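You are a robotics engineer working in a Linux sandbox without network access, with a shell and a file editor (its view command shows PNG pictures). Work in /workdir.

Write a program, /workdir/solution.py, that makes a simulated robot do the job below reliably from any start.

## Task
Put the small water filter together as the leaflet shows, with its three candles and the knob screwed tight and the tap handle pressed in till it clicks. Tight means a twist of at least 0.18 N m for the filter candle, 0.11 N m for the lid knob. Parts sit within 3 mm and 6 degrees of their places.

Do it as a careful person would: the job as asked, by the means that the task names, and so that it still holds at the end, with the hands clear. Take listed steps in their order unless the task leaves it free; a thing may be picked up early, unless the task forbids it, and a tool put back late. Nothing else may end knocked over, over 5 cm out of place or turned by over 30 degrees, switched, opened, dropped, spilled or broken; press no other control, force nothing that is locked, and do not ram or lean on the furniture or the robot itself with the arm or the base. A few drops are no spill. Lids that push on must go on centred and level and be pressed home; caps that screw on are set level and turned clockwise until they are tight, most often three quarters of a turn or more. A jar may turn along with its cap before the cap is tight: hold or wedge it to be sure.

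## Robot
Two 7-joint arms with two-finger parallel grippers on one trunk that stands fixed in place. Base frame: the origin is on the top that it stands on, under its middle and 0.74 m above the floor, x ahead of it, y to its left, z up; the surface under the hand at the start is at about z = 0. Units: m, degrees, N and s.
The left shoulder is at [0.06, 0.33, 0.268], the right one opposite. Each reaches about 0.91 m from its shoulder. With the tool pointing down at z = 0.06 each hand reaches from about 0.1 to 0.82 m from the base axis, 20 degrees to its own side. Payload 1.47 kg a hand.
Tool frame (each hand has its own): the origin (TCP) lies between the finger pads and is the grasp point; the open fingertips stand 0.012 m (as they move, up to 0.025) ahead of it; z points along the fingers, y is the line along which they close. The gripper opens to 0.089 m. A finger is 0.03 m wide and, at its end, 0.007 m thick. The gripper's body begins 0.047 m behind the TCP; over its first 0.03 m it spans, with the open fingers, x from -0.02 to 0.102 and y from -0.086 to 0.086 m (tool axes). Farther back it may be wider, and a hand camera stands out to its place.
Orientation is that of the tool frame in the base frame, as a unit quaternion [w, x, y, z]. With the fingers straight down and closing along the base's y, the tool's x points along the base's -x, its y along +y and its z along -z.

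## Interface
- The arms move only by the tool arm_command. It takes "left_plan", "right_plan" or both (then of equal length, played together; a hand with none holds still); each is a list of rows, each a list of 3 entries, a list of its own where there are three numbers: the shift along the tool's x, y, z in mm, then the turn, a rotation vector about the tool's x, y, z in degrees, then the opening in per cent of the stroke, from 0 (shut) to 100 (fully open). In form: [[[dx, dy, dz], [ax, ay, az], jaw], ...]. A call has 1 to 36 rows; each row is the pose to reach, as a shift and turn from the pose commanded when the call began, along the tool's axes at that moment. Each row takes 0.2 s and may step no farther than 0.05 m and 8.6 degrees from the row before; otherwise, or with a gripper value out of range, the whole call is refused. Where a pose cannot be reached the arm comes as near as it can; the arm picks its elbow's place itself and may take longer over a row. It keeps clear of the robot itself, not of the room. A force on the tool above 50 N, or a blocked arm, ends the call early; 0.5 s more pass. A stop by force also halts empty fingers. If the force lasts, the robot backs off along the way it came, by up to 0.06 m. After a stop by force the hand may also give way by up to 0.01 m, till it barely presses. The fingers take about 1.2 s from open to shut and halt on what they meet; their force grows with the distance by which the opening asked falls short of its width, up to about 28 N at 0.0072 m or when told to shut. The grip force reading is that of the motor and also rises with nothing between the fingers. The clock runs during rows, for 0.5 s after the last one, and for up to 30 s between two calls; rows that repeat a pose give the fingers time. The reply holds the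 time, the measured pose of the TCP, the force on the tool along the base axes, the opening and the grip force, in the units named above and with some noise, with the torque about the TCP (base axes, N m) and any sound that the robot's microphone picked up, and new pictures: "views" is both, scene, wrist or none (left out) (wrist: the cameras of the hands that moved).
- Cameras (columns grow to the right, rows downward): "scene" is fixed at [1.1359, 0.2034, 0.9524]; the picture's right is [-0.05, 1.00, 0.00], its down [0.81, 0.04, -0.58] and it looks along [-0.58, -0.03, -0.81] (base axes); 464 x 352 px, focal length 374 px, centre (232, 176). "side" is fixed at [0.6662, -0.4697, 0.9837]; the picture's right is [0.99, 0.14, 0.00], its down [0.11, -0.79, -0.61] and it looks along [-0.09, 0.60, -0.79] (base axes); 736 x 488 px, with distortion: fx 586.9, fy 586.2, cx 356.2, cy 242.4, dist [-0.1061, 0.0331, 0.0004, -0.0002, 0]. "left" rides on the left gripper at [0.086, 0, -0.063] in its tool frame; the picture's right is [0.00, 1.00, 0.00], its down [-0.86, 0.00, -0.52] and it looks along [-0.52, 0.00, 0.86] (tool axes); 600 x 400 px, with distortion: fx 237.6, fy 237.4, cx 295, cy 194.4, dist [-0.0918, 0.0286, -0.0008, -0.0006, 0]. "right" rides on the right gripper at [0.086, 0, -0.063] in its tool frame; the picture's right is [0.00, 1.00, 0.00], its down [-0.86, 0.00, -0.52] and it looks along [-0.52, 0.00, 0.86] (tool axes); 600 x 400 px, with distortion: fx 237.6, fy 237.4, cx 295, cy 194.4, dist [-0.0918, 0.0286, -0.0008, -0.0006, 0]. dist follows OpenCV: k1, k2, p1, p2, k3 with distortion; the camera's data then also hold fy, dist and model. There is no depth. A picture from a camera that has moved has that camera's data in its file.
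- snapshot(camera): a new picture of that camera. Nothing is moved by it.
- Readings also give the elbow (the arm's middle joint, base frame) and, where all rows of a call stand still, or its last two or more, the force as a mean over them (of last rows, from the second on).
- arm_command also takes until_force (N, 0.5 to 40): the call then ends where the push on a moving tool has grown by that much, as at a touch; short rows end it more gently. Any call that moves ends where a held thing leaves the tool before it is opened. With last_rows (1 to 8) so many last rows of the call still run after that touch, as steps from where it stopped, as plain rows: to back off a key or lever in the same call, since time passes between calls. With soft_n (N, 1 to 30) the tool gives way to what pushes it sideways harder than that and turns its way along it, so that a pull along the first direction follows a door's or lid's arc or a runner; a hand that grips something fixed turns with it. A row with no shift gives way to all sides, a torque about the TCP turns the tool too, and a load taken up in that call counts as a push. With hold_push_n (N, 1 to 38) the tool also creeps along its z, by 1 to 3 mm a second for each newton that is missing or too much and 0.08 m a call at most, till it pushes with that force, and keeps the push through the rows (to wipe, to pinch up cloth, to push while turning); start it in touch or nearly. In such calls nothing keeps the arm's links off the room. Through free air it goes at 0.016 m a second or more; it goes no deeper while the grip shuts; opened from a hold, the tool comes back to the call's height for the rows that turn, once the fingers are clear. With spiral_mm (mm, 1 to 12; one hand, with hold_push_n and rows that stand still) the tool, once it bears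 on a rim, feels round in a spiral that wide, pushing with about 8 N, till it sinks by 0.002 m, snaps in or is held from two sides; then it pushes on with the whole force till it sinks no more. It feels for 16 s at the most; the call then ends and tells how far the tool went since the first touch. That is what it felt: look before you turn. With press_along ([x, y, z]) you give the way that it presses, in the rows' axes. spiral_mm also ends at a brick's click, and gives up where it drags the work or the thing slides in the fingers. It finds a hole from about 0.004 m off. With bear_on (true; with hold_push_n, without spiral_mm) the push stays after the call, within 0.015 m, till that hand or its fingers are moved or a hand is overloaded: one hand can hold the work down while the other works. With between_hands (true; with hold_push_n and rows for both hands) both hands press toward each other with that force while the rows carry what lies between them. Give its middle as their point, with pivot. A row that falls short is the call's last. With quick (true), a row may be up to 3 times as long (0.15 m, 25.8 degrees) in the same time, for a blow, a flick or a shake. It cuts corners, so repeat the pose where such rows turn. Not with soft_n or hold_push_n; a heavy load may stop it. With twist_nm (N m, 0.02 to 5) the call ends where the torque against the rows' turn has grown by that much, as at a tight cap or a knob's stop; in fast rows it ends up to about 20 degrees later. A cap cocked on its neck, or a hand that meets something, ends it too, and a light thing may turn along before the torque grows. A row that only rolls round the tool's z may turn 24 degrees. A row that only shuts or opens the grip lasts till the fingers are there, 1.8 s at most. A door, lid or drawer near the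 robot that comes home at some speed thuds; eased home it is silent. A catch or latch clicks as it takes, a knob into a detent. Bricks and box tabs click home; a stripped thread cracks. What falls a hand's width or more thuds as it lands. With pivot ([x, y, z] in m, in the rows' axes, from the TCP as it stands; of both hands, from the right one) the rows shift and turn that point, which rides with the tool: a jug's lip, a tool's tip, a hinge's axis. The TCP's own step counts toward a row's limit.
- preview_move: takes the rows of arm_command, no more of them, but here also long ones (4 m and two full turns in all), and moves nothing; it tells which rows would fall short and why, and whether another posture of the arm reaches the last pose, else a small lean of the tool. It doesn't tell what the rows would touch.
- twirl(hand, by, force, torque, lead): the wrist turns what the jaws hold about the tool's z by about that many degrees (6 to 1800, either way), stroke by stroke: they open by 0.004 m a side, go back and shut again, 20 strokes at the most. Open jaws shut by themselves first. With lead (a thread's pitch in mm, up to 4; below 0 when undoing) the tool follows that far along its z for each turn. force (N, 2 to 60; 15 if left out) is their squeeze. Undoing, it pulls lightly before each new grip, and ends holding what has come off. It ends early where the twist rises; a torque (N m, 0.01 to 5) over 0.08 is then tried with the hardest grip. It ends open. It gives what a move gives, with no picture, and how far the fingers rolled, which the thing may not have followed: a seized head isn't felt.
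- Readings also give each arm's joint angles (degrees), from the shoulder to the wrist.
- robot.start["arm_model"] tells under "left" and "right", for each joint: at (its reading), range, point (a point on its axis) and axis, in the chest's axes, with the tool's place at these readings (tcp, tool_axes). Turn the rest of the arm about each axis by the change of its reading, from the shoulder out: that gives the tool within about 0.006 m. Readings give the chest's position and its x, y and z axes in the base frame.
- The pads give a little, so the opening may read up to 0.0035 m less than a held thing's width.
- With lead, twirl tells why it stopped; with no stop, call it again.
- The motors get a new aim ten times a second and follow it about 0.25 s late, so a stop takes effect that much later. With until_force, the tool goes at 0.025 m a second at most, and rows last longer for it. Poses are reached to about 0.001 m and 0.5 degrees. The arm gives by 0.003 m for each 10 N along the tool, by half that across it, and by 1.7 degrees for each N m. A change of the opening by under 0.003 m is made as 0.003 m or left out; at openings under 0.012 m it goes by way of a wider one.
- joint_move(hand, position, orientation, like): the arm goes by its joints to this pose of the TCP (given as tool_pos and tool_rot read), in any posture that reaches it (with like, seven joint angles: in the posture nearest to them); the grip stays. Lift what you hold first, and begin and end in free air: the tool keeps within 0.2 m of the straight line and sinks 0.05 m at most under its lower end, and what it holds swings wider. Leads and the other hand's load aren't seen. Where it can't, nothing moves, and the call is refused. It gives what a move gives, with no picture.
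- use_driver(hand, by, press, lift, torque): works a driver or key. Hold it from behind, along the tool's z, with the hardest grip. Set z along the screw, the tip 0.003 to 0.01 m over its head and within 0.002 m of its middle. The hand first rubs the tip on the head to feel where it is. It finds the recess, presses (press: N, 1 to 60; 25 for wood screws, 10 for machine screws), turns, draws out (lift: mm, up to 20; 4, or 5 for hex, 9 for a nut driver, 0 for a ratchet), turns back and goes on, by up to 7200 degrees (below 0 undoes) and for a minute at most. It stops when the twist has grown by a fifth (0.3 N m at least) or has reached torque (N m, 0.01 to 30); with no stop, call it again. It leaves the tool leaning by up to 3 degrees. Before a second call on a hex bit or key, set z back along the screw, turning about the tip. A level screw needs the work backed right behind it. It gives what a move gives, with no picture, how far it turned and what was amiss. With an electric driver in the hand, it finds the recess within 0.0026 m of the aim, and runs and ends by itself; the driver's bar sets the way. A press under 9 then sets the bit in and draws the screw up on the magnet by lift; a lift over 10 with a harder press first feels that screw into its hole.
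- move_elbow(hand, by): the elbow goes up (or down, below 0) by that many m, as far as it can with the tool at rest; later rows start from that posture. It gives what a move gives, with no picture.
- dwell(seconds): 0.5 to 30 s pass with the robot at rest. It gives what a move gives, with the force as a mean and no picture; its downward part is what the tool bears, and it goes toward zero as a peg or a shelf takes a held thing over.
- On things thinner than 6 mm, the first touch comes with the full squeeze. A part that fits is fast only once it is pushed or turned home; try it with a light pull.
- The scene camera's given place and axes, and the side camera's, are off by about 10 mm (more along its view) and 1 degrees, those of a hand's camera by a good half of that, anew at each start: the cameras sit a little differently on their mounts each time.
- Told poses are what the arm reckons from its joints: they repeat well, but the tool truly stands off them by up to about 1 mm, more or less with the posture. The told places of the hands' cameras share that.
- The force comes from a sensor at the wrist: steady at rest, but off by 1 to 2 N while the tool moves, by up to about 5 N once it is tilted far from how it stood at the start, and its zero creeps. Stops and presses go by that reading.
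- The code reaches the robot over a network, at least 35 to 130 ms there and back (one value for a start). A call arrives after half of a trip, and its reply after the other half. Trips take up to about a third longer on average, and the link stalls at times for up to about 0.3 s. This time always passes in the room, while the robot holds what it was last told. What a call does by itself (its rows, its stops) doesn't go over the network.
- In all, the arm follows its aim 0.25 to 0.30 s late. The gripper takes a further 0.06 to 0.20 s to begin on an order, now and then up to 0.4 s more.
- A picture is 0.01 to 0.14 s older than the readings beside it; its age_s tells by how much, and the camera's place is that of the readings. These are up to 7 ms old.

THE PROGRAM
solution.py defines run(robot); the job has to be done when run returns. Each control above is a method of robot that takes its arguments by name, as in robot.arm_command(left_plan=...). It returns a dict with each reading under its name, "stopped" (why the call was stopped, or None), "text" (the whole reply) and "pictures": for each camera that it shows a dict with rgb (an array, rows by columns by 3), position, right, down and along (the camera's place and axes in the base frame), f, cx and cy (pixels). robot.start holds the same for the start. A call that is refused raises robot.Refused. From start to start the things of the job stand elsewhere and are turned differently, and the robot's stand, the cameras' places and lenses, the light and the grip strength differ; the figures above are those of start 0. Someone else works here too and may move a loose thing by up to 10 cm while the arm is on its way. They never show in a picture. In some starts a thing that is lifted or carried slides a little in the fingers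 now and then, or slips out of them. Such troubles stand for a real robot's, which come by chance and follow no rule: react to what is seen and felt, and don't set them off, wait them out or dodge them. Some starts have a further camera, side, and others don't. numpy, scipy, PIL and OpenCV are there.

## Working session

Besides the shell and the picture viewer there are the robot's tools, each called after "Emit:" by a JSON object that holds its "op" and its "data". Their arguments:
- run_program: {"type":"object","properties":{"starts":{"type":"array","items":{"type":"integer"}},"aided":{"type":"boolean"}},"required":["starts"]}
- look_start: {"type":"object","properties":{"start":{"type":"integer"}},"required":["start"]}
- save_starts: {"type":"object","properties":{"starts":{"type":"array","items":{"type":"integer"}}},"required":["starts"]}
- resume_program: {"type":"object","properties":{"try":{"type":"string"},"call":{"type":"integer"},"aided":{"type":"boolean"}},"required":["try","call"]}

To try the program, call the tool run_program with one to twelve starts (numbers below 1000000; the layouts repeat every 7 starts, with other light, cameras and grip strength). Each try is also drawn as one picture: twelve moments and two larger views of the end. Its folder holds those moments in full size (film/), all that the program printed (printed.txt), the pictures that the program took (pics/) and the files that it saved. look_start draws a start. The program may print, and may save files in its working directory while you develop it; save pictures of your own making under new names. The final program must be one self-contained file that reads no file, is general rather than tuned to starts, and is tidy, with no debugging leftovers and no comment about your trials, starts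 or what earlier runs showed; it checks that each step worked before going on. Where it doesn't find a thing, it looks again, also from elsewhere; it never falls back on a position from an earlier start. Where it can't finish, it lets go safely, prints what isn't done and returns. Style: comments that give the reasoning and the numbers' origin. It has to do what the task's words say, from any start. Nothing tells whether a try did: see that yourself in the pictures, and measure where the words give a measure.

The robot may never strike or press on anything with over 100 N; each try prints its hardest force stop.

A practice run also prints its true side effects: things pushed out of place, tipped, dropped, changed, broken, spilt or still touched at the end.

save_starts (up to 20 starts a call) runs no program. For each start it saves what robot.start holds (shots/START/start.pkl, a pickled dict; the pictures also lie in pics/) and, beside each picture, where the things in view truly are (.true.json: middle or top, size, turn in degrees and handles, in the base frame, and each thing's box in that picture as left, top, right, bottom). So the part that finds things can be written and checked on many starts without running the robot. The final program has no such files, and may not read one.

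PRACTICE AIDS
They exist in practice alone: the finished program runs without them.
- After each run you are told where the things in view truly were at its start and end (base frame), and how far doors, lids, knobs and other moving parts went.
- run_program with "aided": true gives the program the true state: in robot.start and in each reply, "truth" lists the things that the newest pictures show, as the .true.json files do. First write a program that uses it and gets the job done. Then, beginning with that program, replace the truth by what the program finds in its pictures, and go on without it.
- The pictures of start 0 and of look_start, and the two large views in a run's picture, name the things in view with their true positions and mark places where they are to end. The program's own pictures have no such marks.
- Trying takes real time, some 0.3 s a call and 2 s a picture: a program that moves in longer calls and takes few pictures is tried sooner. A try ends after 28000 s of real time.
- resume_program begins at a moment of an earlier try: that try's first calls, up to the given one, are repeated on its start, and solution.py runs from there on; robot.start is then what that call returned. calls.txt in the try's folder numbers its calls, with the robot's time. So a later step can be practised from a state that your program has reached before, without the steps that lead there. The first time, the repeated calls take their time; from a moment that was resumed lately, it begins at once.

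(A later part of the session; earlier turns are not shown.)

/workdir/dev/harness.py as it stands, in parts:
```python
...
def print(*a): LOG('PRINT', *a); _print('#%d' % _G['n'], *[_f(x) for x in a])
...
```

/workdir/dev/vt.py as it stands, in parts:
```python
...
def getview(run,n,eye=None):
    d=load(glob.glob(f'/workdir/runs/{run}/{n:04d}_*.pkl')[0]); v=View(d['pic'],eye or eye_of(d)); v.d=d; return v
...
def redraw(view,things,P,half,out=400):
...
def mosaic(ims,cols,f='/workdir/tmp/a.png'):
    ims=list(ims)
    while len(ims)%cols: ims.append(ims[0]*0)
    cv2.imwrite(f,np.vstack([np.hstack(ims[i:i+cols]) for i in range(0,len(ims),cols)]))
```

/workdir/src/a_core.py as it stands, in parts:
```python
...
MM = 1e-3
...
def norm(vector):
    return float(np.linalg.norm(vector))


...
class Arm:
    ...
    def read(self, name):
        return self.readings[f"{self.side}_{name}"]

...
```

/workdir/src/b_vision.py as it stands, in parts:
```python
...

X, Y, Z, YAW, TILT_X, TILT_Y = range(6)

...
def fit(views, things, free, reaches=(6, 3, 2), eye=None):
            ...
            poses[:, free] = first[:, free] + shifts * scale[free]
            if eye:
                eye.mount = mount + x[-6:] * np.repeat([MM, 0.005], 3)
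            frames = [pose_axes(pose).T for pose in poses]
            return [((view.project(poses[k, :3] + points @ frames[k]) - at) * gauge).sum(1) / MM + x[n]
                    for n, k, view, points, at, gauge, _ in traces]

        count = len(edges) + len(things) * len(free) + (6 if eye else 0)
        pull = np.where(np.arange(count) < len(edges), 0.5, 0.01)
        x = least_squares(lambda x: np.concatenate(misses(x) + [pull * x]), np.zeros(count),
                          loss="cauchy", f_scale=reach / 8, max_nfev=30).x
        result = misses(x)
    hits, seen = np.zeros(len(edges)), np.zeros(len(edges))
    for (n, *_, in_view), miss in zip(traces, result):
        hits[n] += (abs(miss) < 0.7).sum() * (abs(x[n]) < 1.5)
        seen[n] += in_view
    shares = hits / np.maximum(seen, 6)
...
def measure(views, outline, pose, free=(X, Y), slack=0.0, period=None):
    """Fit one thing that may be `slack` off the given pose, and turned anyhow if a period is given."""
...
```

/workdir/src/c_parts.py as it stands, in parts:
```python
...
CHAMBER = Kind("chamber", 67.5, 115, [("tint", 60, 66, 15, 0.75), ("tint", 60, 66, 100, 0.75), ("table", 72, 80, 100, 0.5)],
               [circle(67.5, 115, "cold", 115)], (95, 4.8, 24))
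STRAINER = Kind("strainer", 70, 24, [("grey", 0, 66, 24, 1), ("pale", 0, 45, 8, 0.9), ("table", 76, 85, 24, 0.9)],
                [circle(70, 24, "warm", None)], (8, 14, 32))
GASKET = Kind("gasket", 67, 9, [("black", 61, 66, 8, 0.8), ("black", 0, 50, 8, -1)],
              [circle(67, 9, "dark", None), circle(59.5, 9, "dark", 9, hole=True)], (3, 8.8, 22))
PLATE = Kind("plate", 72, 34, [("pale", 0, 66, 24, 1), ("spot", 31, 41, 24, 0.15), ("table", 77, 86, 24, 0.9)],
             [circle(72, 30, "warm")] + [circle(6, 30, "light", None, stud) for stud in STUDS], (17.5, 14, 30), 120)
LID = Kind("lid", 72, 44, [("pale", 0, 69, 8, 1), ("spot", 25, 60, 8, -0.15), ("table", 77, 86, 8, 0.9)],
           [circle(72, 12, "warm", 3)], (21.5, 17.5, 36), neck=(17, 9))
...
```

```bash
cd /workdir; grep -vE 'regrip|stroke|tighten|started|check stud|press' runs/028_start7/log.txt | sed 's/stopped in row . (left hand): //' | cut -c1-140 | awk 'NR<14 || NR>30'
```

```text
#0 t0 ===== 0 the first look round
#62 t106 ===== 1 the tap handle
#72 t120 check tank 1 [-0.12  0.38  0.  ] [323.   0.   0.]
#77 t126 check tap 1 [ 0.26 -0.51  0.  ] [323.   0.   0.]
#82 t132 pick handle 1 [-0.04 -0.2 ] [514.  241.7   0.  119.9   0.    0. ]
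#91 t142    TRUTH held handle off [ 0.26 -0.08 -0.  ] tool [0.18 0.2  0.  ] tilt 0 yaw -60
#99 t152    TRUTH over handle off [ 0.8 -0.7 -3.9] tool [1.  0.1 3.9] tilt 1 yaw -127
#100 t154 touch UF [0.2 0.4 4. ]
#101 t155 pushed [0.4 0.2 3.6] [-1.3  1.   5. ] [ 0.09  0.1  -0.01]
#104 t158 touch UF [0.7 0.6 4.1]
#105 t159 pushed [0.9 0.6 3.6] [-0.9  0.1  5.2] [0.04 0.1  0.  ]
#108 t162 touch UF [-0.   0.6  4.1]
#109 t164 pushed [0.4 0.3 3.6] [-1.2  1.1  5.8] [0.07 0.18 0.  ]
#154 t212 pushed [ 3.1 -1.9  2.3] [-1.9 -0.6  3.7] [ 0.03 -0.01 -0.02]
#157 t215 touch UF [2.6 2.  3.8]
#158 t216 pushed [2.7 1.5 3.4] [-0.5  0.2  5.4] [ 0.1   0.03 -0.02]
#159 t217 PRINT the tap handle: the handle does not go into its seat
#161 t218    TRUTH trouble handle off [ 0.8 -0.2 -3.8] tool [ 0.8 -0.3  3.8] tilt 0 yaw -127
#207 t292 check tank 1 [ 1.2 -1.   0. ] [324.1   0.    0. ]
#212 t298 check tap 1 [ 0.24 -0.27  0.  ] [324.1   0.    0. ]
#217 t306 pick handle 0.7917 [-0.91  0.35] [ 256.  -273.5    0.    18.5    0.     0. ]
#226 t315    TRUTH held handle off [ 0.31 -0.71 -0.  ] tool [ 0.77 -0.07 -0.  ] tilt 0 yaw -162
#235 t326    TRUTH over handle off [ 0.89 -0.88 -0.5 ] tool [1.2 0.2 0.5] tilt 0 yaw -126
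#236 t329 touch UF [0.2  0.25 0.4 ]
#255 t355 heard snap
#261 t363 ===== 2 the cartridge
#271 t378 check tank 0.92 [0.31 0.16 0.  ] [324.   0.   0.]
#276 t385 pick cartridge 1 [-0.2   0.72] [588.3 429.7   0.   21.1   0.    0. ]
#285 t395    TRUTH held cartridge off [-0.37  0.29  0.5 ] tool [-0.32 -0.35 -0.5 ] tilt 0 yaw 140
#286 t396 PRINT the cartridge: the held thing left the tool
#288 t397    TRUTH trouble cartridge off [ -10.2   54.5 -152. ] tool [  0.6 -54.7 152.3] tilt 0 yaw 138
#329 t463 check tank 0.92 [-0.34 -0.34  0.  ] [324.1   0.    0. ]
#334 t469 pick cartridge 1 [-0.39  0.45] [576.9 483.7   0.    6.7   0.    0. ]
#343 t480    TRUTH held cartridge off [-0.    0.61  0.5 ] tool [ 0.21 -0.57 -0.5 ] tilt 0 yaw 138
#351 t490    TRUTH over cartridge off [-0.19  0.36 -0.31] tool [-0.36 -0.18  0.3 ] tilt 0 yaw 82
#352 t492 touch UF [0.31 0.27 0.5 ]
#364 t509 check tank 1 [-0.01  0.21  0.  ] [324.1   0.    0. ]
#364 t509 check cartridge 1 [-0.23 -0.14 -0.9 ] [-49.6   0.    0. ]
#364 t509 seated [0.01 0.4 ] -0.8958
#364 t509 ===== 3 the candle plate
#374 t523 check tank 0.83 [ 0.16 -0.21  0.  ] [324.1   0.    0. ]
#379 t529 pick plate 1 [-0.12 -0.12] [618.9 286.1   0.  104.8   0.    0. ]
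#388 t538    TRUTH held plate off [0.   0.69 0.  ] tool [-0.18 -0.67  0.  ] tilt 0 yaw 135
#396 t548    TRUTH over plate off [ 0.2 -0.3 -2.4] tool [ 0.2 -0.2  2.4] tilt 0 yaw 55
#397 t550 touch UF [ 1.2 -0.2  2.4]
#408 t563 check plate 1 [-0.47  0.17 -0.48] [24.5 -0.1 -0. ]
#408 t563 seated [ 1.1 -0.1] -0.4824
#408 t563 ===== 4 seal 1
#411 t566 check plate 1 [0.   0.35 0.  ] [23.9  0.   0. ]
#416 t573 pick seal 1 [-0.47  0.89] [597.7 111.6   0.  -36.6   0.    0. ]
#425 t582    TRUTH held seal off [0.16 0.36 0.  ] tool [-0.23 -0.32 -0.  ] tilt 0 yaw -60
#433 t593    TRUTH over seal off [-0.05  0.21  0.3 ] tool [ 0.05 -0.21 -0.3 ] tilt 1 yaw 25
#434 t594 seal [-0.   0.1 -2.7] None
#443 t604 seal touched [ 0.2  0.2 17.4]
#444 t605 seal pushed [-0.1  0.3 15.8] [ 0.  -0.7  5.3]
#445 t606 seal pushed [-0.2  0.2 15.7] [-1.2  0.1 13.2]
#446 t607 seal pushed [-0.2 -0.  12.9] [-0.5  0.7 15.2]
#447 t608 seal pushed [-0.3  0.2  9.7] [ 0.8 -0.8 14.9]
#448 t609 seal pushed [-1.3  0.5  4.1] [ 1.2 -1.4 14.6]
#449 t610 seal pushed [-1.5  0.8  0.4] [ 0.6 -1.  17.7]
#452 t614 ===== 5 seal 2
#457 t620 check plate 1 [-1.7  0.3  0. ] [25.  0.  0.]
#462 t627 pick seal 1 [-0.36  0.07] [593.5 -23.1   0.  -27.5   0.    0. ]
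#469 t634    TRUTH held seal off [ 0.32  0.51 -0.  ] tool [ 0.4  -0.45 -0.  ] tilt 0 yaw 18
#477 t645    TRUTH over seal off [-0.31  0.02  0.2 ] tool [ 0.16 -0.26 -0.2 ] tilt 0 yaw 126
#478 t646 seal [ 0.3 -0.1 -2.4] None
#487 t656 seal touched [-0.1 -0.4 15.5]
#488 t657 seal pushed [-0.8 -0.  13.1] [ 0.1 -0.5  3.6]
#489 t658 seal pushed [-0.7  0.4 10.3] [-1.7  1.  10.8]
#490 t660 seal pushed [-1.4  0.7  5.4] [ 2.1 -1.8  9.1]
#491 t660 seal pushed [-1.7  1.4  0.3] [ 2.2 -0.7 10.4]
#494 t664 ===== 6 seal 3
#499 t672 check plate 0.98 [-0.13 -0.97  0.  ] [24.7  0.   0. ]
#504 t678 pick seal 1 [-0.44  0.42] [653.6  -0.3   0.  -35.1   0.    0. ]
#513 t687    TRUTH held seal off [ 0.34  0.23 -0.  ] tool [ 0.18 -0.37  0.  ] tilt 0 yaw 139
#522 t699    TRUTH over seal off [-0.37 -0.2  -0.4 ] tool [0.23 0.36 0.4 ] tilt 0 yaw 78
#523 t700 seal [ 0.2 -0.4 -2.8] None
#532 t711 seal touched [ 0.4  0.  15.3]
#533 t712 seal pushed [-1.   0.7 12.1] [-0.3 -0.7  2.9]
#534 t713 seal pushed [-0.4  0.6  7.6] [ 0.2 -0.8  6. ]
#535 t714 seal pushed [-1.6  1.3  0.1] [ 2.2 -1.6  6.8]
#538 t716 ===== 7 candle 1
#543 t723 check plate 1 [-0.18 -0.31  0.  ] [23.9  0.   0. ]
#548 t729 pick candle 1 [-0.15  0.22] [449.4 275.8   0.    4.4   0.    0. ]
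#557 t741    TRUTH held candle off [ 1.6 -0.1  0. ] tool [ 1.6 -0.2 -0. ] tilt 0 yaw -55
#563 t749    TRUTH over candle off [1.4 0.2 0. ] tool [ 1.4 -0.1 -0. ] tilt 0 yaw -44
#564 t751 touch UF [ 0.87 -0.47  0.2 ]
#572 t764 check candle 1 [ 0.6 -1.2  0. ] [16.1  0.   0. ]
#616 t838 tight 1083
#619 t842 top 0.02487
#620 t843 ===== 8 candle 2
#625 t849 check plate 0.88 [0.42 0.6  0.  ] [23.1  0.   0. ]
#630 t857 pick candle 1 [0.6 2.9] [685.6 451.8   0.  -20.6   0.    0. ]
#637 t866    TRUTH held candle off [ 0.37 -0.14 -0.  ] tool [0.37 0.14 0.  ] tilt 0 yaw 159
#646 t877    TRUTH over candle off [ 0.29  0.01 -0.5 ] tool [ 0.29 -0.03  0.5 ] tilt 0 yaw 158
#647 t878 touch UF [0.82 0.26 0.2 ]
#655 t891 check candle 1 [-0.39  0.26  0.  ] [-22.4   0.    0. ]
#697 t962 tight 1083
#700 t966 top 0.2249
#701 t967 ===== 9 candle 3
#706 t973 check plate 0.72 [-0.6   0.48  0.  ] [22.5  0.   0. ]
#711 t979 pick candle 1 [-0.1  3.4] [632.9 502.9   0.  -18.4   0.    0. ]
#720 t990    TRUTH held candle off [ 0.05  0.14 -0.  ] tool [ 0.1  -0.12 -0.  ] tilt 0 yaw 162
#728 t1001    TRUTH over candle off [-0.23 -0.33 -0.1 ] tool [-0.19  0.35  0.1 ] tilt 1 yaw 135
#729 t1003 touch UF [ 0.14 -0.22  0.  ]
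#737 t1015 check candle 1 [ 0.63 -0.35  0.  ] [15.  0.  0.]
#779 t1083 tight 1083
#782 t1087 top 0.02487
#783 t1088 ===== 10 the plate's turn
#788 t1093 check tap handle 1 [ 0.5  -0.51  0.  ] [53.2  0.   0. ]
#795 t1103 check candle 1 [-1.   0.2  0. ] [12.3  0.   0. ]
#795 t1103 check candle 1 [0.42 0.5  0.  ] [35.  0.  0.]
#795 t1103 check candle 1 [-0.3  1.2  0. ] [12.7  0.   0. ]
#795 t1103 plate off -2.626
#795 t1103 ===== 11 the gasket
#803 t1113 check plate 0.78 [-0.03  0.06  0.  ] [21.7  0.   0. ]
#808 t1119 pick gasket 0.9167 [-0.41 -0.77] [176.5  11.1  24.   -8.5   0.    0. ]
#817 t1130    TRUTH held gasket off [ 0.8  -0.08  0.5 ] tool [ 0.08 -0.8  -0.5 ] tilt 0 yaw -53
#823 t1137    TRUTH over gasket off [0.61 0.82 0.31] tool [ 0.48 -0.9  -0.31] tilt 0 yaw 29
#824 t1139 gasket [ 0.4 -0.1  2.2]
#835 t1153 check plate 0.77 [0.23 0.39 0.  ] [21.7  0.   0. ]
#835 t1153 check gasket 0.57 [ 0.84  0.82 -0.2 ] [73.1  0.1  0.1]
#835 t1153 ===== 12 the chamber
#840 t1159 pick chamber 0.9444 [-0.1   0.03] [349.5 -78.8   0.   12.9   0.    0. ]
#849 t1169    TRUTH held chamber off [-0.8   0.72  0.4 ] tool [-1.   0.3 -0.4] tilt 0 yaw -52
#857 t1178    TRUTH over chamber off [ 0.4 -0.7 -2.4] tool [0.  0.8 2.4] tilt 0 yaw 33
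#858 t1180 touch UF [ 0.6 -0.7  2.4]
#866 t1191 check chamber 0.96 [-0.44 -0.16  0.05] [111.2   0.2   0. ]
#866 t1191 seated [ 0.42 -0.42] 0.04995
#866 t1191 ===== 13 the strainer
#870 t1196 pick strainer 1 [-0.7 -1.5] [177.3  11.    0.   43.9   0.    0. ]
#879 t1205    TRUTH held strainer off [-0.16  0.22  0.  ] tool [-0.26  0.07 -0.  ] tilt 0 yaw -53
#887 t1214    TRUTH over strainer off [ 0.26 -0.41 -0.1 ] tool [0.06 0.48 0.1 ] tilt 0 yaw 41
#888 t1217 touch UF [ 0.85 -0.73  0.2 ]
#896 t1227 check strainer 1 [-0.54  0.6  -0.71] [143.2  -0.    0.2]
#896 t1227 seated [ 0.25 -0.2 ] -0.7087
#896 t1227 ===== 14 the lid
#900 t1233 pick lid 1 [0.42 0.22] [755.8 162.2   0.    6.4   0.    0. ]
#909 t1242    TRUTH held lid off [ 0.32  0.54 -0.  ] tool [ 0.22 -0.58  0.05] tilt 0 yaw -137
#917 t1252    TRUTH over lid off [-0.2  -0.41 -0.21] tool [-0.38  0.29  0.13] tilt 0 yaw -103
#918 t1254 touch UF [0.34 0.46 0.  ]
#926 t1264 check lid 1 [-0.47 -0.11  0.23] [20.7 -0.2  0.4]
#926 t1264 seated [-0.11  0.45] 0.2304
#926 t1264 ===== 15 the knob
#930 t1270 pick knob 1 [-0.36  0.08] [561.8 201.4   0.  -48.3   0.    0. ]
#939 t1280    TRUTH held knob off [ 0.42  0.03 -0.  ] tool [ 0.35 -0.24  0.  ] tilt 0 yaw -45
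#947 t1290    TRUTH over knob off [ 0.81 -0.01  0.2 ] tool [ 0.81 -0.02 -0.2 ] tilt 0 yaw -16
#948 t1292 touch UF [ 0.59 -0.58 -0.4 ]
#956 t1303 check knob 1 [ 0.28 -0.2   0.  ] [-67.9   0.    0. ]
#1007 t1378 tight 1085
#1010 t1383 top 0.2249
```

```bash
cd /workdir; grep -E '^#(52[0-9]|53[0-5]) ' runs/028_start6/moves.txt | cut -c1-200; grep -E '^#(4[7-9][0-9]|5[0-9][0-9]) ' runs/028_start6/log.txt | cut -c1-170; grep -E 'chamber|gasket|plate off' runs/028_start6/log.txt runs/028_start1/log.txt| cut -c1-170; grep -E '^#(8[0-7]) ' runs/028_start9/moves.txt | cut -c1-200
```

```text
#520 t688.9 arm_command l {'until_force': 4} [335.8  37.5 247.6] o37.2 g0.0 F[0.3, -0.6, 0.6] M[0.08, 0.05, -0.01] j7 125.0  
#521 t690.7 arm_command l  [335.6  37.5 247.6] o23.9 g28.1 F[-0.1, -0.7, 0.7] M[0.11, 0.04, -0.01] j7 125.0  
#522 t691.7 arm_command l  [335.6  37.5 247.6] o23.9 g27.7 F[-1.0, 1.0, 12.4] M[0.32, 0.28, -0.04] j7 125.0  
#523 t696.1 arm_command l {'twist_nm': 0.12} [335.1  37.  246.4] o23.9 g27.7 F[-1.7, -1.6, 10.4] M[0.28, 0.22, 0.04] j7 -109.7  
#524 t696.9 arm_command l  [334.7  37.9 246.3] o23.9 g28.2 F[0.1, -3.1, 2.5] M[0.11, 0.07, -0.03] j7 -109.8  
#525 t698.1 arm_command l  [334.5  38.8 245. ] o37.2 g0.1 F[0.3, -0.6, 0.7] M[0.09, 0.05, 0.0] j7 -109.7  
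#526 t700.8 arm_command l  [334.6  38.4 244.8] o37.2 g0.1 F[0.3, -0.4, 0.7] M[0.06, 0.05, 0.0] j7 124.7  
#527 t701.6 arm_command l {'until_force': 4} [335.8  37.9 246.4] o37.2 g0.1 F[0.4, -0.6, 0.5] M[0.07, 0.06, 0.01] j7 124.4  
#528 t703.0 arm_command l  [335.7  37.8 246.2] o23.9 g27.6 F[0.0, -0.9, 0.6] M[0.07, 0.04, -0.02] j7 124.8  
#529 t703.9 arm_command l  [335.7  37.8 246.2] o23.9 g27.4 F[0.1, 0.3, 10.3] M[0.25, 0.26, -0.01] j7 124.8  
#530 t704.9 arm_command l  [335.6  37.9 246.1] o23.9 g27.7 F[-0.5, -0.3, 19.0] M[0.22, 0.07, 0.01] j7 124.7  
#531 t710.5 arm_command l {'twist_nm': 0.08} [335.4  38.8 245.3] o23.9 g28.0 F[-0.2, 0.7, 0.7] M[0.08, 0.21, 0.02] j7 71.7 stopped in row 23 (left hand): the force on the tool passed its limit at 50 N
#532 t711.3 arm_command l  [335.5  38.7 245.3] o23.9 g27.7 F[0.1, 1.0, 0.8] M[0.15, 0.13, 0.01] j7 71.7  
#533 t712.4 arm_command l  [335.4  38.  245.6] o37.2 g0.1 F[0.1, -0.5, 0.6] M[0.08, 0.03, 0.0] j7 71.7  
#534 t713.5 dwell l  [335.4  38.1 245.5] o37.2 g0.0 F[0.3, -0.6, 0.7] M[0.09, 0.05, -0.01] j7 71.7  
#471 t614 pick candle 1 [ 0.5  -0.45] [632.4 361.4   0.    7.    0.    0. ]
#480 t624    TRUTH held candle off [-0.41 -0.29 -0.  ] tool [-0.41  0.29  0.  ] tilt 0 yaw 127
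#488 t635    TRUTH over candle off [-1.2  0.5 -0.1] tool [-1.3 -0.2  0.1] tilt 0 yaw 110
#489 t637 touch stopped in row 1 (left hand): UF [ 0.07 -0.15  0.  ]
#491 t640 started [335.2  37.3 223.8] [-1.5 -0.7  5.5] [-0.03  0.07  0.02]
#497 t648 check candle 1 [0.16 0.31 0.  ] [-10.6   0.    0. ]
#500 t653 regrip 60 0.0239 [335.   37.3 250.5] [ 0.  -1.   0.7] [ 0.15  0.05 -0.01]
#502 t659 stroke None [336.   37.9 249.5] [ 2.5 -1.1  8.2] [0.32 0.23 0.02]
#507 t665 regrip 300.1 0.0239 [335.6  38.2 249.7] [-0.4 -1.7  0.9] [ 0.15  0.06 -0.03]
#509 t670 stroke None [335.1  37.5 248.3] [-1.7  0.   8.9] [0.05 0.13 0.03]
#514 t677 regrip 540.1 0.0239 [335.4  37.2 247.9] [ 0.3 -0.7  0.9] [ 0.08  0.1  -0.02]
#516 t683 stroke None [337.   37.7 246.9] [3.1 0.  8.1] [0.01 0.21 0.02]
#521 t691 regrip 779.9 0.0239 [335.6  37.5 247.6] [-0.1 -0.7  0.7] [ 0.11  0.04 -0.01]
#523 t696 stroke None [335.1  37.  246.4] [-1.7 -1.6 10.4] [0.28 0.22 0.04]
#528 t703 regrip 1020 0.0239 [335.7  37.8 246.2] [ 0.  -0.9  0.6] [ 0.07  0.04 -0.02]
#533 t712 PRINT candle 2: stopped in row 23 (left hand): the force on the tool passed its limit at 50 N (the readings are from after the stop)
#570 t763 check candle 1 [1.2 1.3 0. ] [-5.3  0.   0. ]
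#573 t768 regrip 1074 0.0239 [336.3  39.1 246.1] [-0.1 -0.5  0.6] [ 0.1   0.05 -0.01]
#576 t771 stroke stopped in row 4 (left hand): the torque grew by the amount asked [336.2  39.2 246. ] [ 0.1 -0.1  1.3] [ 0.03  0.06 -0.03]
#580 t775 tighten 75.21 [-2.9  2.6 26.3] [0.26 0.23 0.14]
#581 t776 tighten 73.34 [-3.2  2.9 26.1] [0.21 0.19 0.26]
#582 t777 tighten 71.52 [-3.3  2.7 25.9] [0.1  0.21 0.36]
#584 t779 tight 1088
#587 t785 top 0.4249
#588 t786 ===== 9 candle 3
#593 t790 check plate 0.78 [-1.1 -1.3  0. ] [37.1  0.   0. ]
#593 t790 check stud 1 [-0.03 -0.35  0.  ] [0. 0. 0.]
#598 t796 pick candle 1 [1.4 1.7] [688.3 427.5   0.   19.3   0.    0. ]
runs/028_start6/log.txt:#226 t300    TRUTH held plate off [-0.75 -0.48  0.  ] tool [-0.6   0.66 -0.  ] tilt 0 yaw 135
runs/028_start6/log.txt:#234 t311    TRUTH over plate off [ 0.24 -0.12  0.1 ] tool [ 0.17 -0.21 -0.1 ] tilt 0 yaw 72
runs/028_start6/log.txt:#680 t918 plate off -0.7842
runs/028_start6/log.txt:#680 t918 ===== 11 the gasket
runs/028_start6/log.txt:#693 t933 pick gasket 0.9815 [-0.5 -1.2] [147.3  86.6  24.  -17.7   0.    0. ]
runs/028_start6/log.txt:#702 t942    TRUTH held gasket off [-0.82  0.24  0.5 ] tool [-0.62  0.6  -0.5 ] tilt 0 yaw -43
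runs/028_start6/log.txt:#710 t951    TRUTH over gasket off [-1.4  0.1 -3.5] tool [-1.4 -0.3  3.5] tilt 1 yaw 23
runs/028_start6/log.txt:#711 t952 gasket [-0.3  0.8  1.8]
runs/028_start6/log.txt:#722 t965 check gasket 0.56 [ 0.18 -0.25  0.26] [50.3  1.   0. ]
runs/028_start6/log.txt:#722 t965 ===== 12 the chamber
runs/028_start6/log.txt:#727 t971 pick chamber 1 [-0.05 -0.19] [ 234.7 -134.4    0.    -1.5    0.     0. ]
runs/028_start6/log.txt:#736 t981    TRUTH held chamber off [-0.34  0.68  0.5 ] tool [-0.76 -0.05 -0.49] tilt 0 yaw -45
runs/028_start6/log.txt:#744 t991    TRUTH over chamber off [-0.27  0.01 -0.79] tool [-0.21 -0.17  0.79] tilt 1 yaw 54
runs/028_start6/log.txt:#753 t1003 check chamber 0 [-0.7 -0.3 -2.1] [40.3 -0.2  0.1]
runs/028_start6/log.txt:#753 t1003 PRINT the chamber: the chamber is not seen where it should be
runs/028_start6/log.txt:#792 t1060 check chamber 0 [ 0.1  0.2 -1.8] [39.   0.1 -0.4]
runs/028_start6/log.txt:#792 t1060 PRINT the chamber: the chamber is not seen where it should be
runs/028_start6/log.txt:#831 t1118 check chamber 0 [-0.8 -0.1 -1.6] [32.7  0.   0.1]
runs/028_start6/log.txt:#831 t1118 PRINT the chamber: the chamber is not seen where it should be
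runs/028_start6/log.txt:#870 t1174 check chamber 0 [-0.6  0.1 -2. ] [45.7 -0.   0. ]
runs/028_start6/log.txt:#870 t1174 PRINT the chamber: the chamber is not seen where it should be
runs/028_start6/log.txt:#870 t1174 PRINT Not done: the chamber, the strainer, the lid, the knob
runs/028_start1/log.txt:#190 t272    TRUTH held plate off [-0.23  0.19  0.  ] tool [-0.27 -0.12  0.  ] tilt 0 yaw 135
runs/028_start1/log.txt:#198 t281    TRUTH over plate off [-0.3  1.1  0.3] tool [-1.1  0.2 -0.3] tilt 0 yaw 67
runs/028_start1/log.txt:#597 t837 plate off -3.645
runs/028_start1/log.txt:#613 t860 plate off -1.757
runs/028_start1/log.txt:#613 t860 ===== 11 the gasket
runs/028_start1/log.txt:#626 t875 pick gasket 0.9583 [-1.1 -0.8] [137.7  53.9  24.   -1.3   0.    0. ]
runs/028_start1/log.txt:#635 t886    TRUTH held gasket off [-0.01 -0.08  0.5 ] tool [ 0.06  0.05 -0.5 ] tilt 0 yaw -42
runs/028_start1/log.txt:#643 t895    TRUTH over gasket off [0.28 0.22 0.07] tool [ 0.29 -0.21 -0.07] tilt 0 yaw 21
runs/028_start1/log.txt:#644 t897 gasket [-0.  -0.3  2.3]
runs/028_start1/log.txt:#655 t911 check gasket 0.61 [-0.1  1.5  0.5] [61.6 -0.4 -0.3]
runs/028_start1/log.txt:#655 t911 ===== 12 the chamber
runs/028_start1/log.txt:#660 t917 pick chamber 1 [-0.09 -0.34] [ 295.8 -120.1    0.    41.2    0.     0. ]
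runs/028_start1/log.txt:#669 t927    TRUTH held chamber off [-0.35  0.34  0.5 ] tool [-0.44  0.21 -0.5 ] tilt 0 yaw -11
runs/028_start1/log.txt:#677 t937    TRUTH over chamber off [ 0.  -1.1 -0.5] tool [-0.6   0.91  0.49] tilt 0 yaw 93
runs/028_start1/log.txt:#686 t949 check chamber 0.98 [-0.98 -0.69 -0.61] [156.4  -0.    0.2]
#80 t139.7 arm_command l  [449.1  78.8 166.1] o47.6 g0.0 F[-0.6, 0.0, 0.0] M[0.0, -0.08, -0.01] j7 88.4  
#81 t140.8 dwell l  [449.2  78.8 166.6] o47.6 g0.1 F[-0.5, 0.1, 0.1] M[-0.02, -0.07, -0.01] j7 88.4  
#83 t142.5 arm_command l  [492.6 141.1 166.5] o47.6 g0.0 F[-0.2, -0.1, -0.1] M[0.01, -0.03, -0.01] j7 79.3  
#84 t143.8 arm_command l  [492.4 140.6  71. ] o47.6 g0.2 F[-0.4, -0.2, 0.2] M[0.02, -0.06, -0.01] j7 78.9  
#85 t144.9 dwell l  [492.5 140.9  71.3] o47.6 g0.0 F[-0.4, 0.0, 0.1] M[-0.01, -0.06, -0.01] j7 78.9  
#86 t146.6 arm_command l {'until_force': 4} [493.3 141.   52.4] o47.6 g0.1 F[0.4, 1.3, -0.7] M[-0.09, -0.01, -0.04] j7 78.5 stopped in row 1 (left hand): UF 
#87 t147.8 dwell l  [493.4 140.7  52.8] o47.6 g0.0 F[0.4, 1.4, -0.7] M[-0.08, -0.03, -0.04] j7 78.5  
```

```bash
cd /workdir; cat > dev/v9.py <<'E'
exec(open('/workdir/dev/vt.py').read())
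ims=[]
for run,ns,p in (('028_start6',(748,753),[.369,.025,.148,0,0,0]),('028_start7',(861,866),[.421,.101,.148,0,0,0])):
    fs=sorted(glob.glob(f'runs/{run}/*_12.pkl'))[1:3]
    for f in fs:
        v=getview(run,int(f.split('/')[-1][:4])); ims.append(redraw(v,[(CHAMBER.outline,p)],[*p[:2],.263],115,560))
for run,p in (('028_start6',[.369,.027,.139,0,0,0]),('028_start7',[.421,.102,.139,0,0,0])):
    f=sorted(glob.glob(f'runs/{run}/*_11.pkl'))[-1]
    v=getview(run,int(f.split('/')[-1][:4])); ims.append(redraw(v,[(GASKET.outline,p)],[*p[:2],.157],115,560))
mosaic(ims,3)
E
python3 dev/v9.py; grep -E '^ *531' runs/028_start6/calls.txt | cut -c1-300
```

```text
531 710.5 s arm_command
```

View /workdir/tmp/a.png

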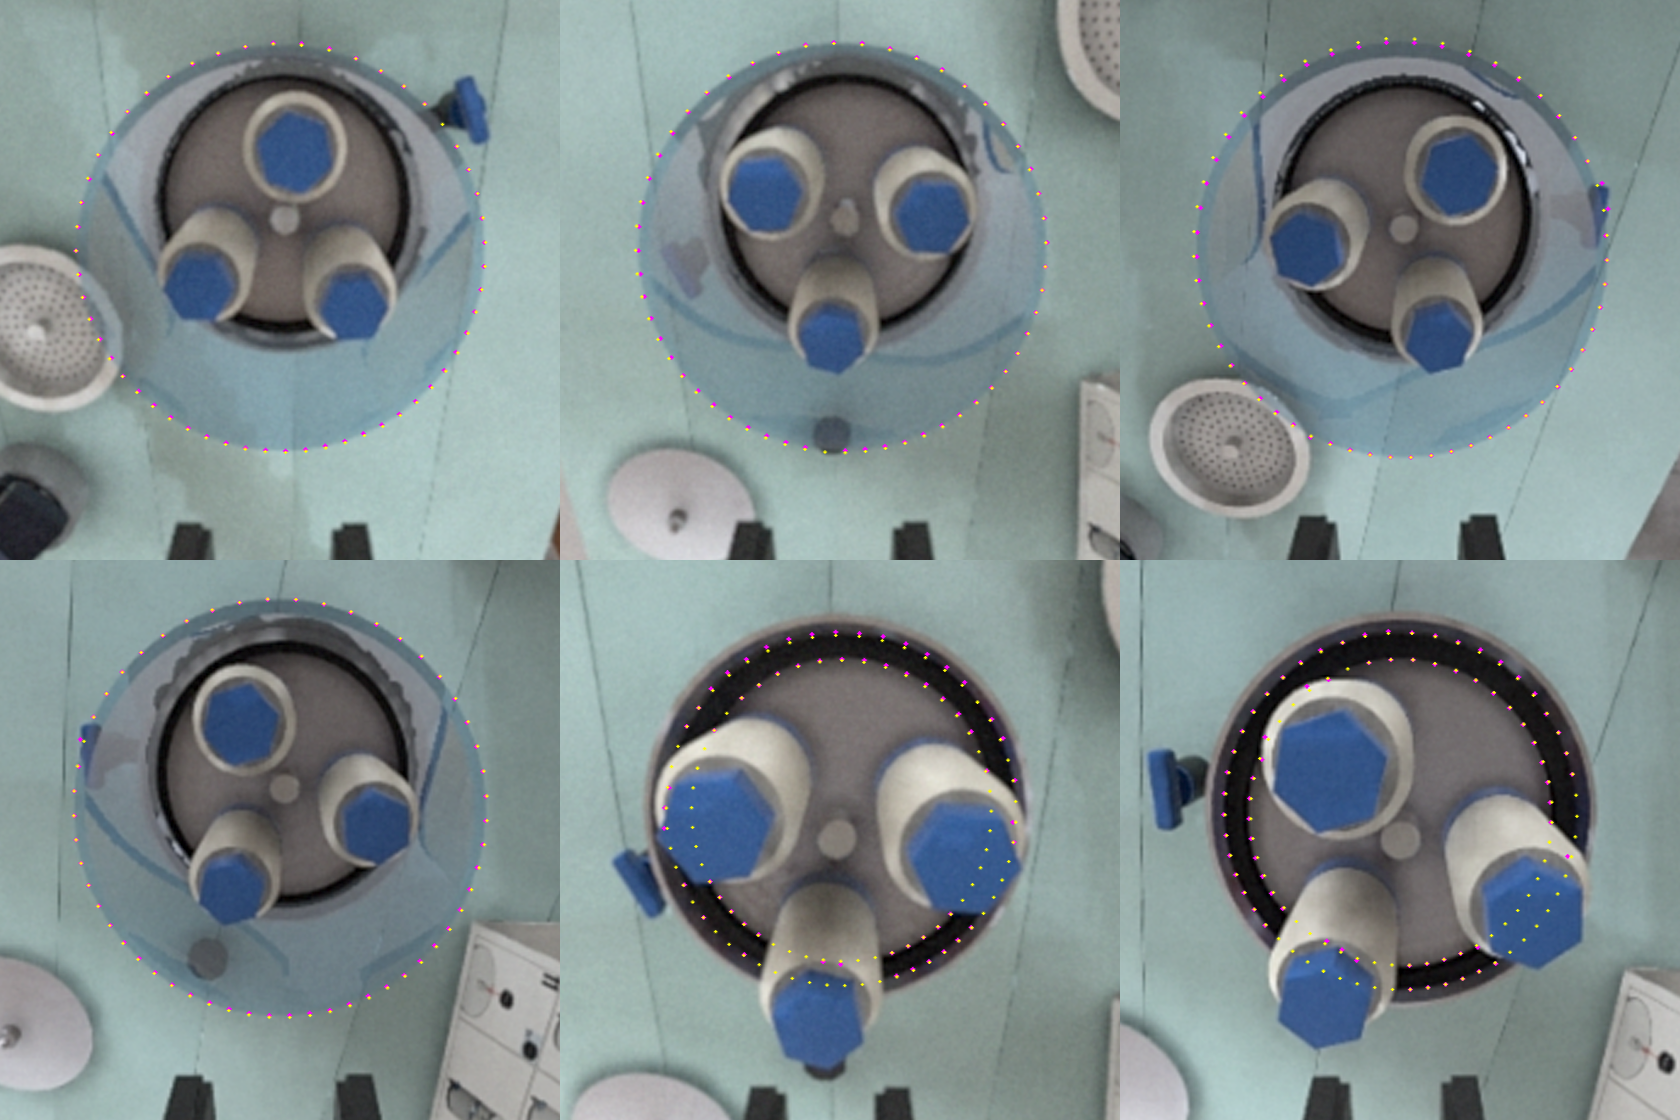

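```bash
cd /workdir; sed -i 's/pull = np.where(np.arange(count) < len(edges), 0.5, 0.01)/pull = np.where(np.arange(count) < len(edges), PULL, 0.01)/' src/b_vision.py; sed -i 's/^X, Y, Z, YAW, TILT_X, TILT_Y = range(6)/X, Y, Z, YAW, TILT_X, TILT_Y = range(6)\nPULL = 0.5/' src/b_vision.py
cat > dev/v10.py <<'E'
exec(open('/workdir/dev/vt.py').read())
import re
SEAT={'plate':.127,'chamber':.148,'strainer':.243,'lid':.259}
K={'plate':PLATE,'chamber':CHAMBER,'strainer':STRAINER,'lid':LID}
for run in sorted(os.listdir('runs')):
    if run[:3] not in ('027','028'): continue
    done=set()
    for l in open(f'runs/{run}/log.txt'):
        m=re.match(r'#(\d+) t\d+ check (plate|chamber|strainer|lid) ',l)
        if not m or m[2] in done: continue
        done.add(m[2]); n=int(m[1]); fs=[f for f in sorted(glob.glob(f'runs/{run}/*.pkl')) if int(f.split('/')[-1][:4])<=n][-2:]
        vs=[getview(run,int(f.split('/')[-1][:4])) for f in fs]
        T=[t for v in vs for t in v.d['truth'] if t['name'].endswith(m[2])]
        if not T: continue
        t=T[0]; p=np.array([*t['centre'][:2],SEAT[m[2]],t['yaw']-30,0,0]); out=[]
        for PULL in (0.5,5,20):
            q,s=measure(vs,K[m[2]].outline,p,(X,Y,Z,YAW,TILT_X,TILT_Y),2*MM); out.append('%5.1f %5.1f %5.1f t%.1f s%.2f'%(*(q-p)[:3]*1000,norm(q[4:]),s))
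        print(run,'%-9s'%m[2],' | '.join(out))
E
python3 dev/v10.py
```

```text
027_start3 plate      -0.3  -0.6  -1.0 t0.2 s1.00 |  -0.3  -0.6  -1.1 t0.1 s0.85 |  -0.3  -0.6  -1.4 t0.2 s0.86
027_start4 plate       0.3   1.0  -0.7 t0.3 s0.92 |   0.3   1.0  -0.7 t0.2 s0.92 |   0.3   1.0  -0.7 t0.1 s0.62
027_start5 plate       0.9   0.4   0.3 t0.4 s0.77 |   0.9   0.4   0.3 t0.5 s0.62 |   0.9   0.4  -0.6 t0.9 s0.77
028_start1 plate       0.4  -0.1  -1.3 t0.4 s1.00 |   0.4  -0.1  -1.2 t0.4 s1.00 |   0.4  -0.1  -1.4 t0.5 s0.67
028_start1 chamber     0.1  -0.5  -0.7 t0.1 s0.96 |  -0.3  -0.4  -0.6 t0.2 s0.98 |  -0.3  -0.4  -0.6 t0.2 s0.98
028_start1 strainer    0.5  -0.0  -0.1 t0.0 s1.00 |   0.5  -0.1  -0.3 t0.1 s0.99 |   0.5  -0.1  -0.3 t0.1 s0.99
028_start1 lid         0.4  -0.4  -1.6 t0.2 s1.00 |   0.4  -0.4  -1.6 t0.2 s1.00 |   0.4  -0.3  -1.7 t0.2 s1.00
028_start6 plate       0.2   0.1  -1.5 t0.4 s0.93 |   0.2   0.1  -1.5 t0.3 s0.93 |   0.2   0.1  -1.7 t0.6 s0.75
028_start6 chamber    -0.4  -0.0  -2.0 t0.1 s0.00 |  -0.4  -0.3  -2.0 t0.3 s0.98 |  -0.3   0.0  -1.5 t0.1 s0.98
028_start7 plate      -0.1  -0.8  -0.5 t0.1 s1.00 |  -0.0  -0.8  -0.6 t0.2 s1.00 |  -0.0  -0.8  -0.8 t0.4 s0.67
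028_start7 chamber    -0.1  -0.3  -0.0 t0.2 s0.96 |   0.3  -0.5  -0.1 t0.1 s0.98 |  -0.2  -0.5  -0.1 t0.2 s0.97
028_start7 strainer    0.3  -0.5  -0.7 t0.2 s1.00 |   0.3  -0.4  -0.7 t0.1 s1.00 |   0.3  -0.4  -0.7 t0.1 s1.00
028_start7 lid         0.2   0.0   0.2 t0.5 s1.00 |   0.2  -0.0   0.2 t0.3 s1.00 |   0.2  -0.0   0.3 t0.3 s1.00
```

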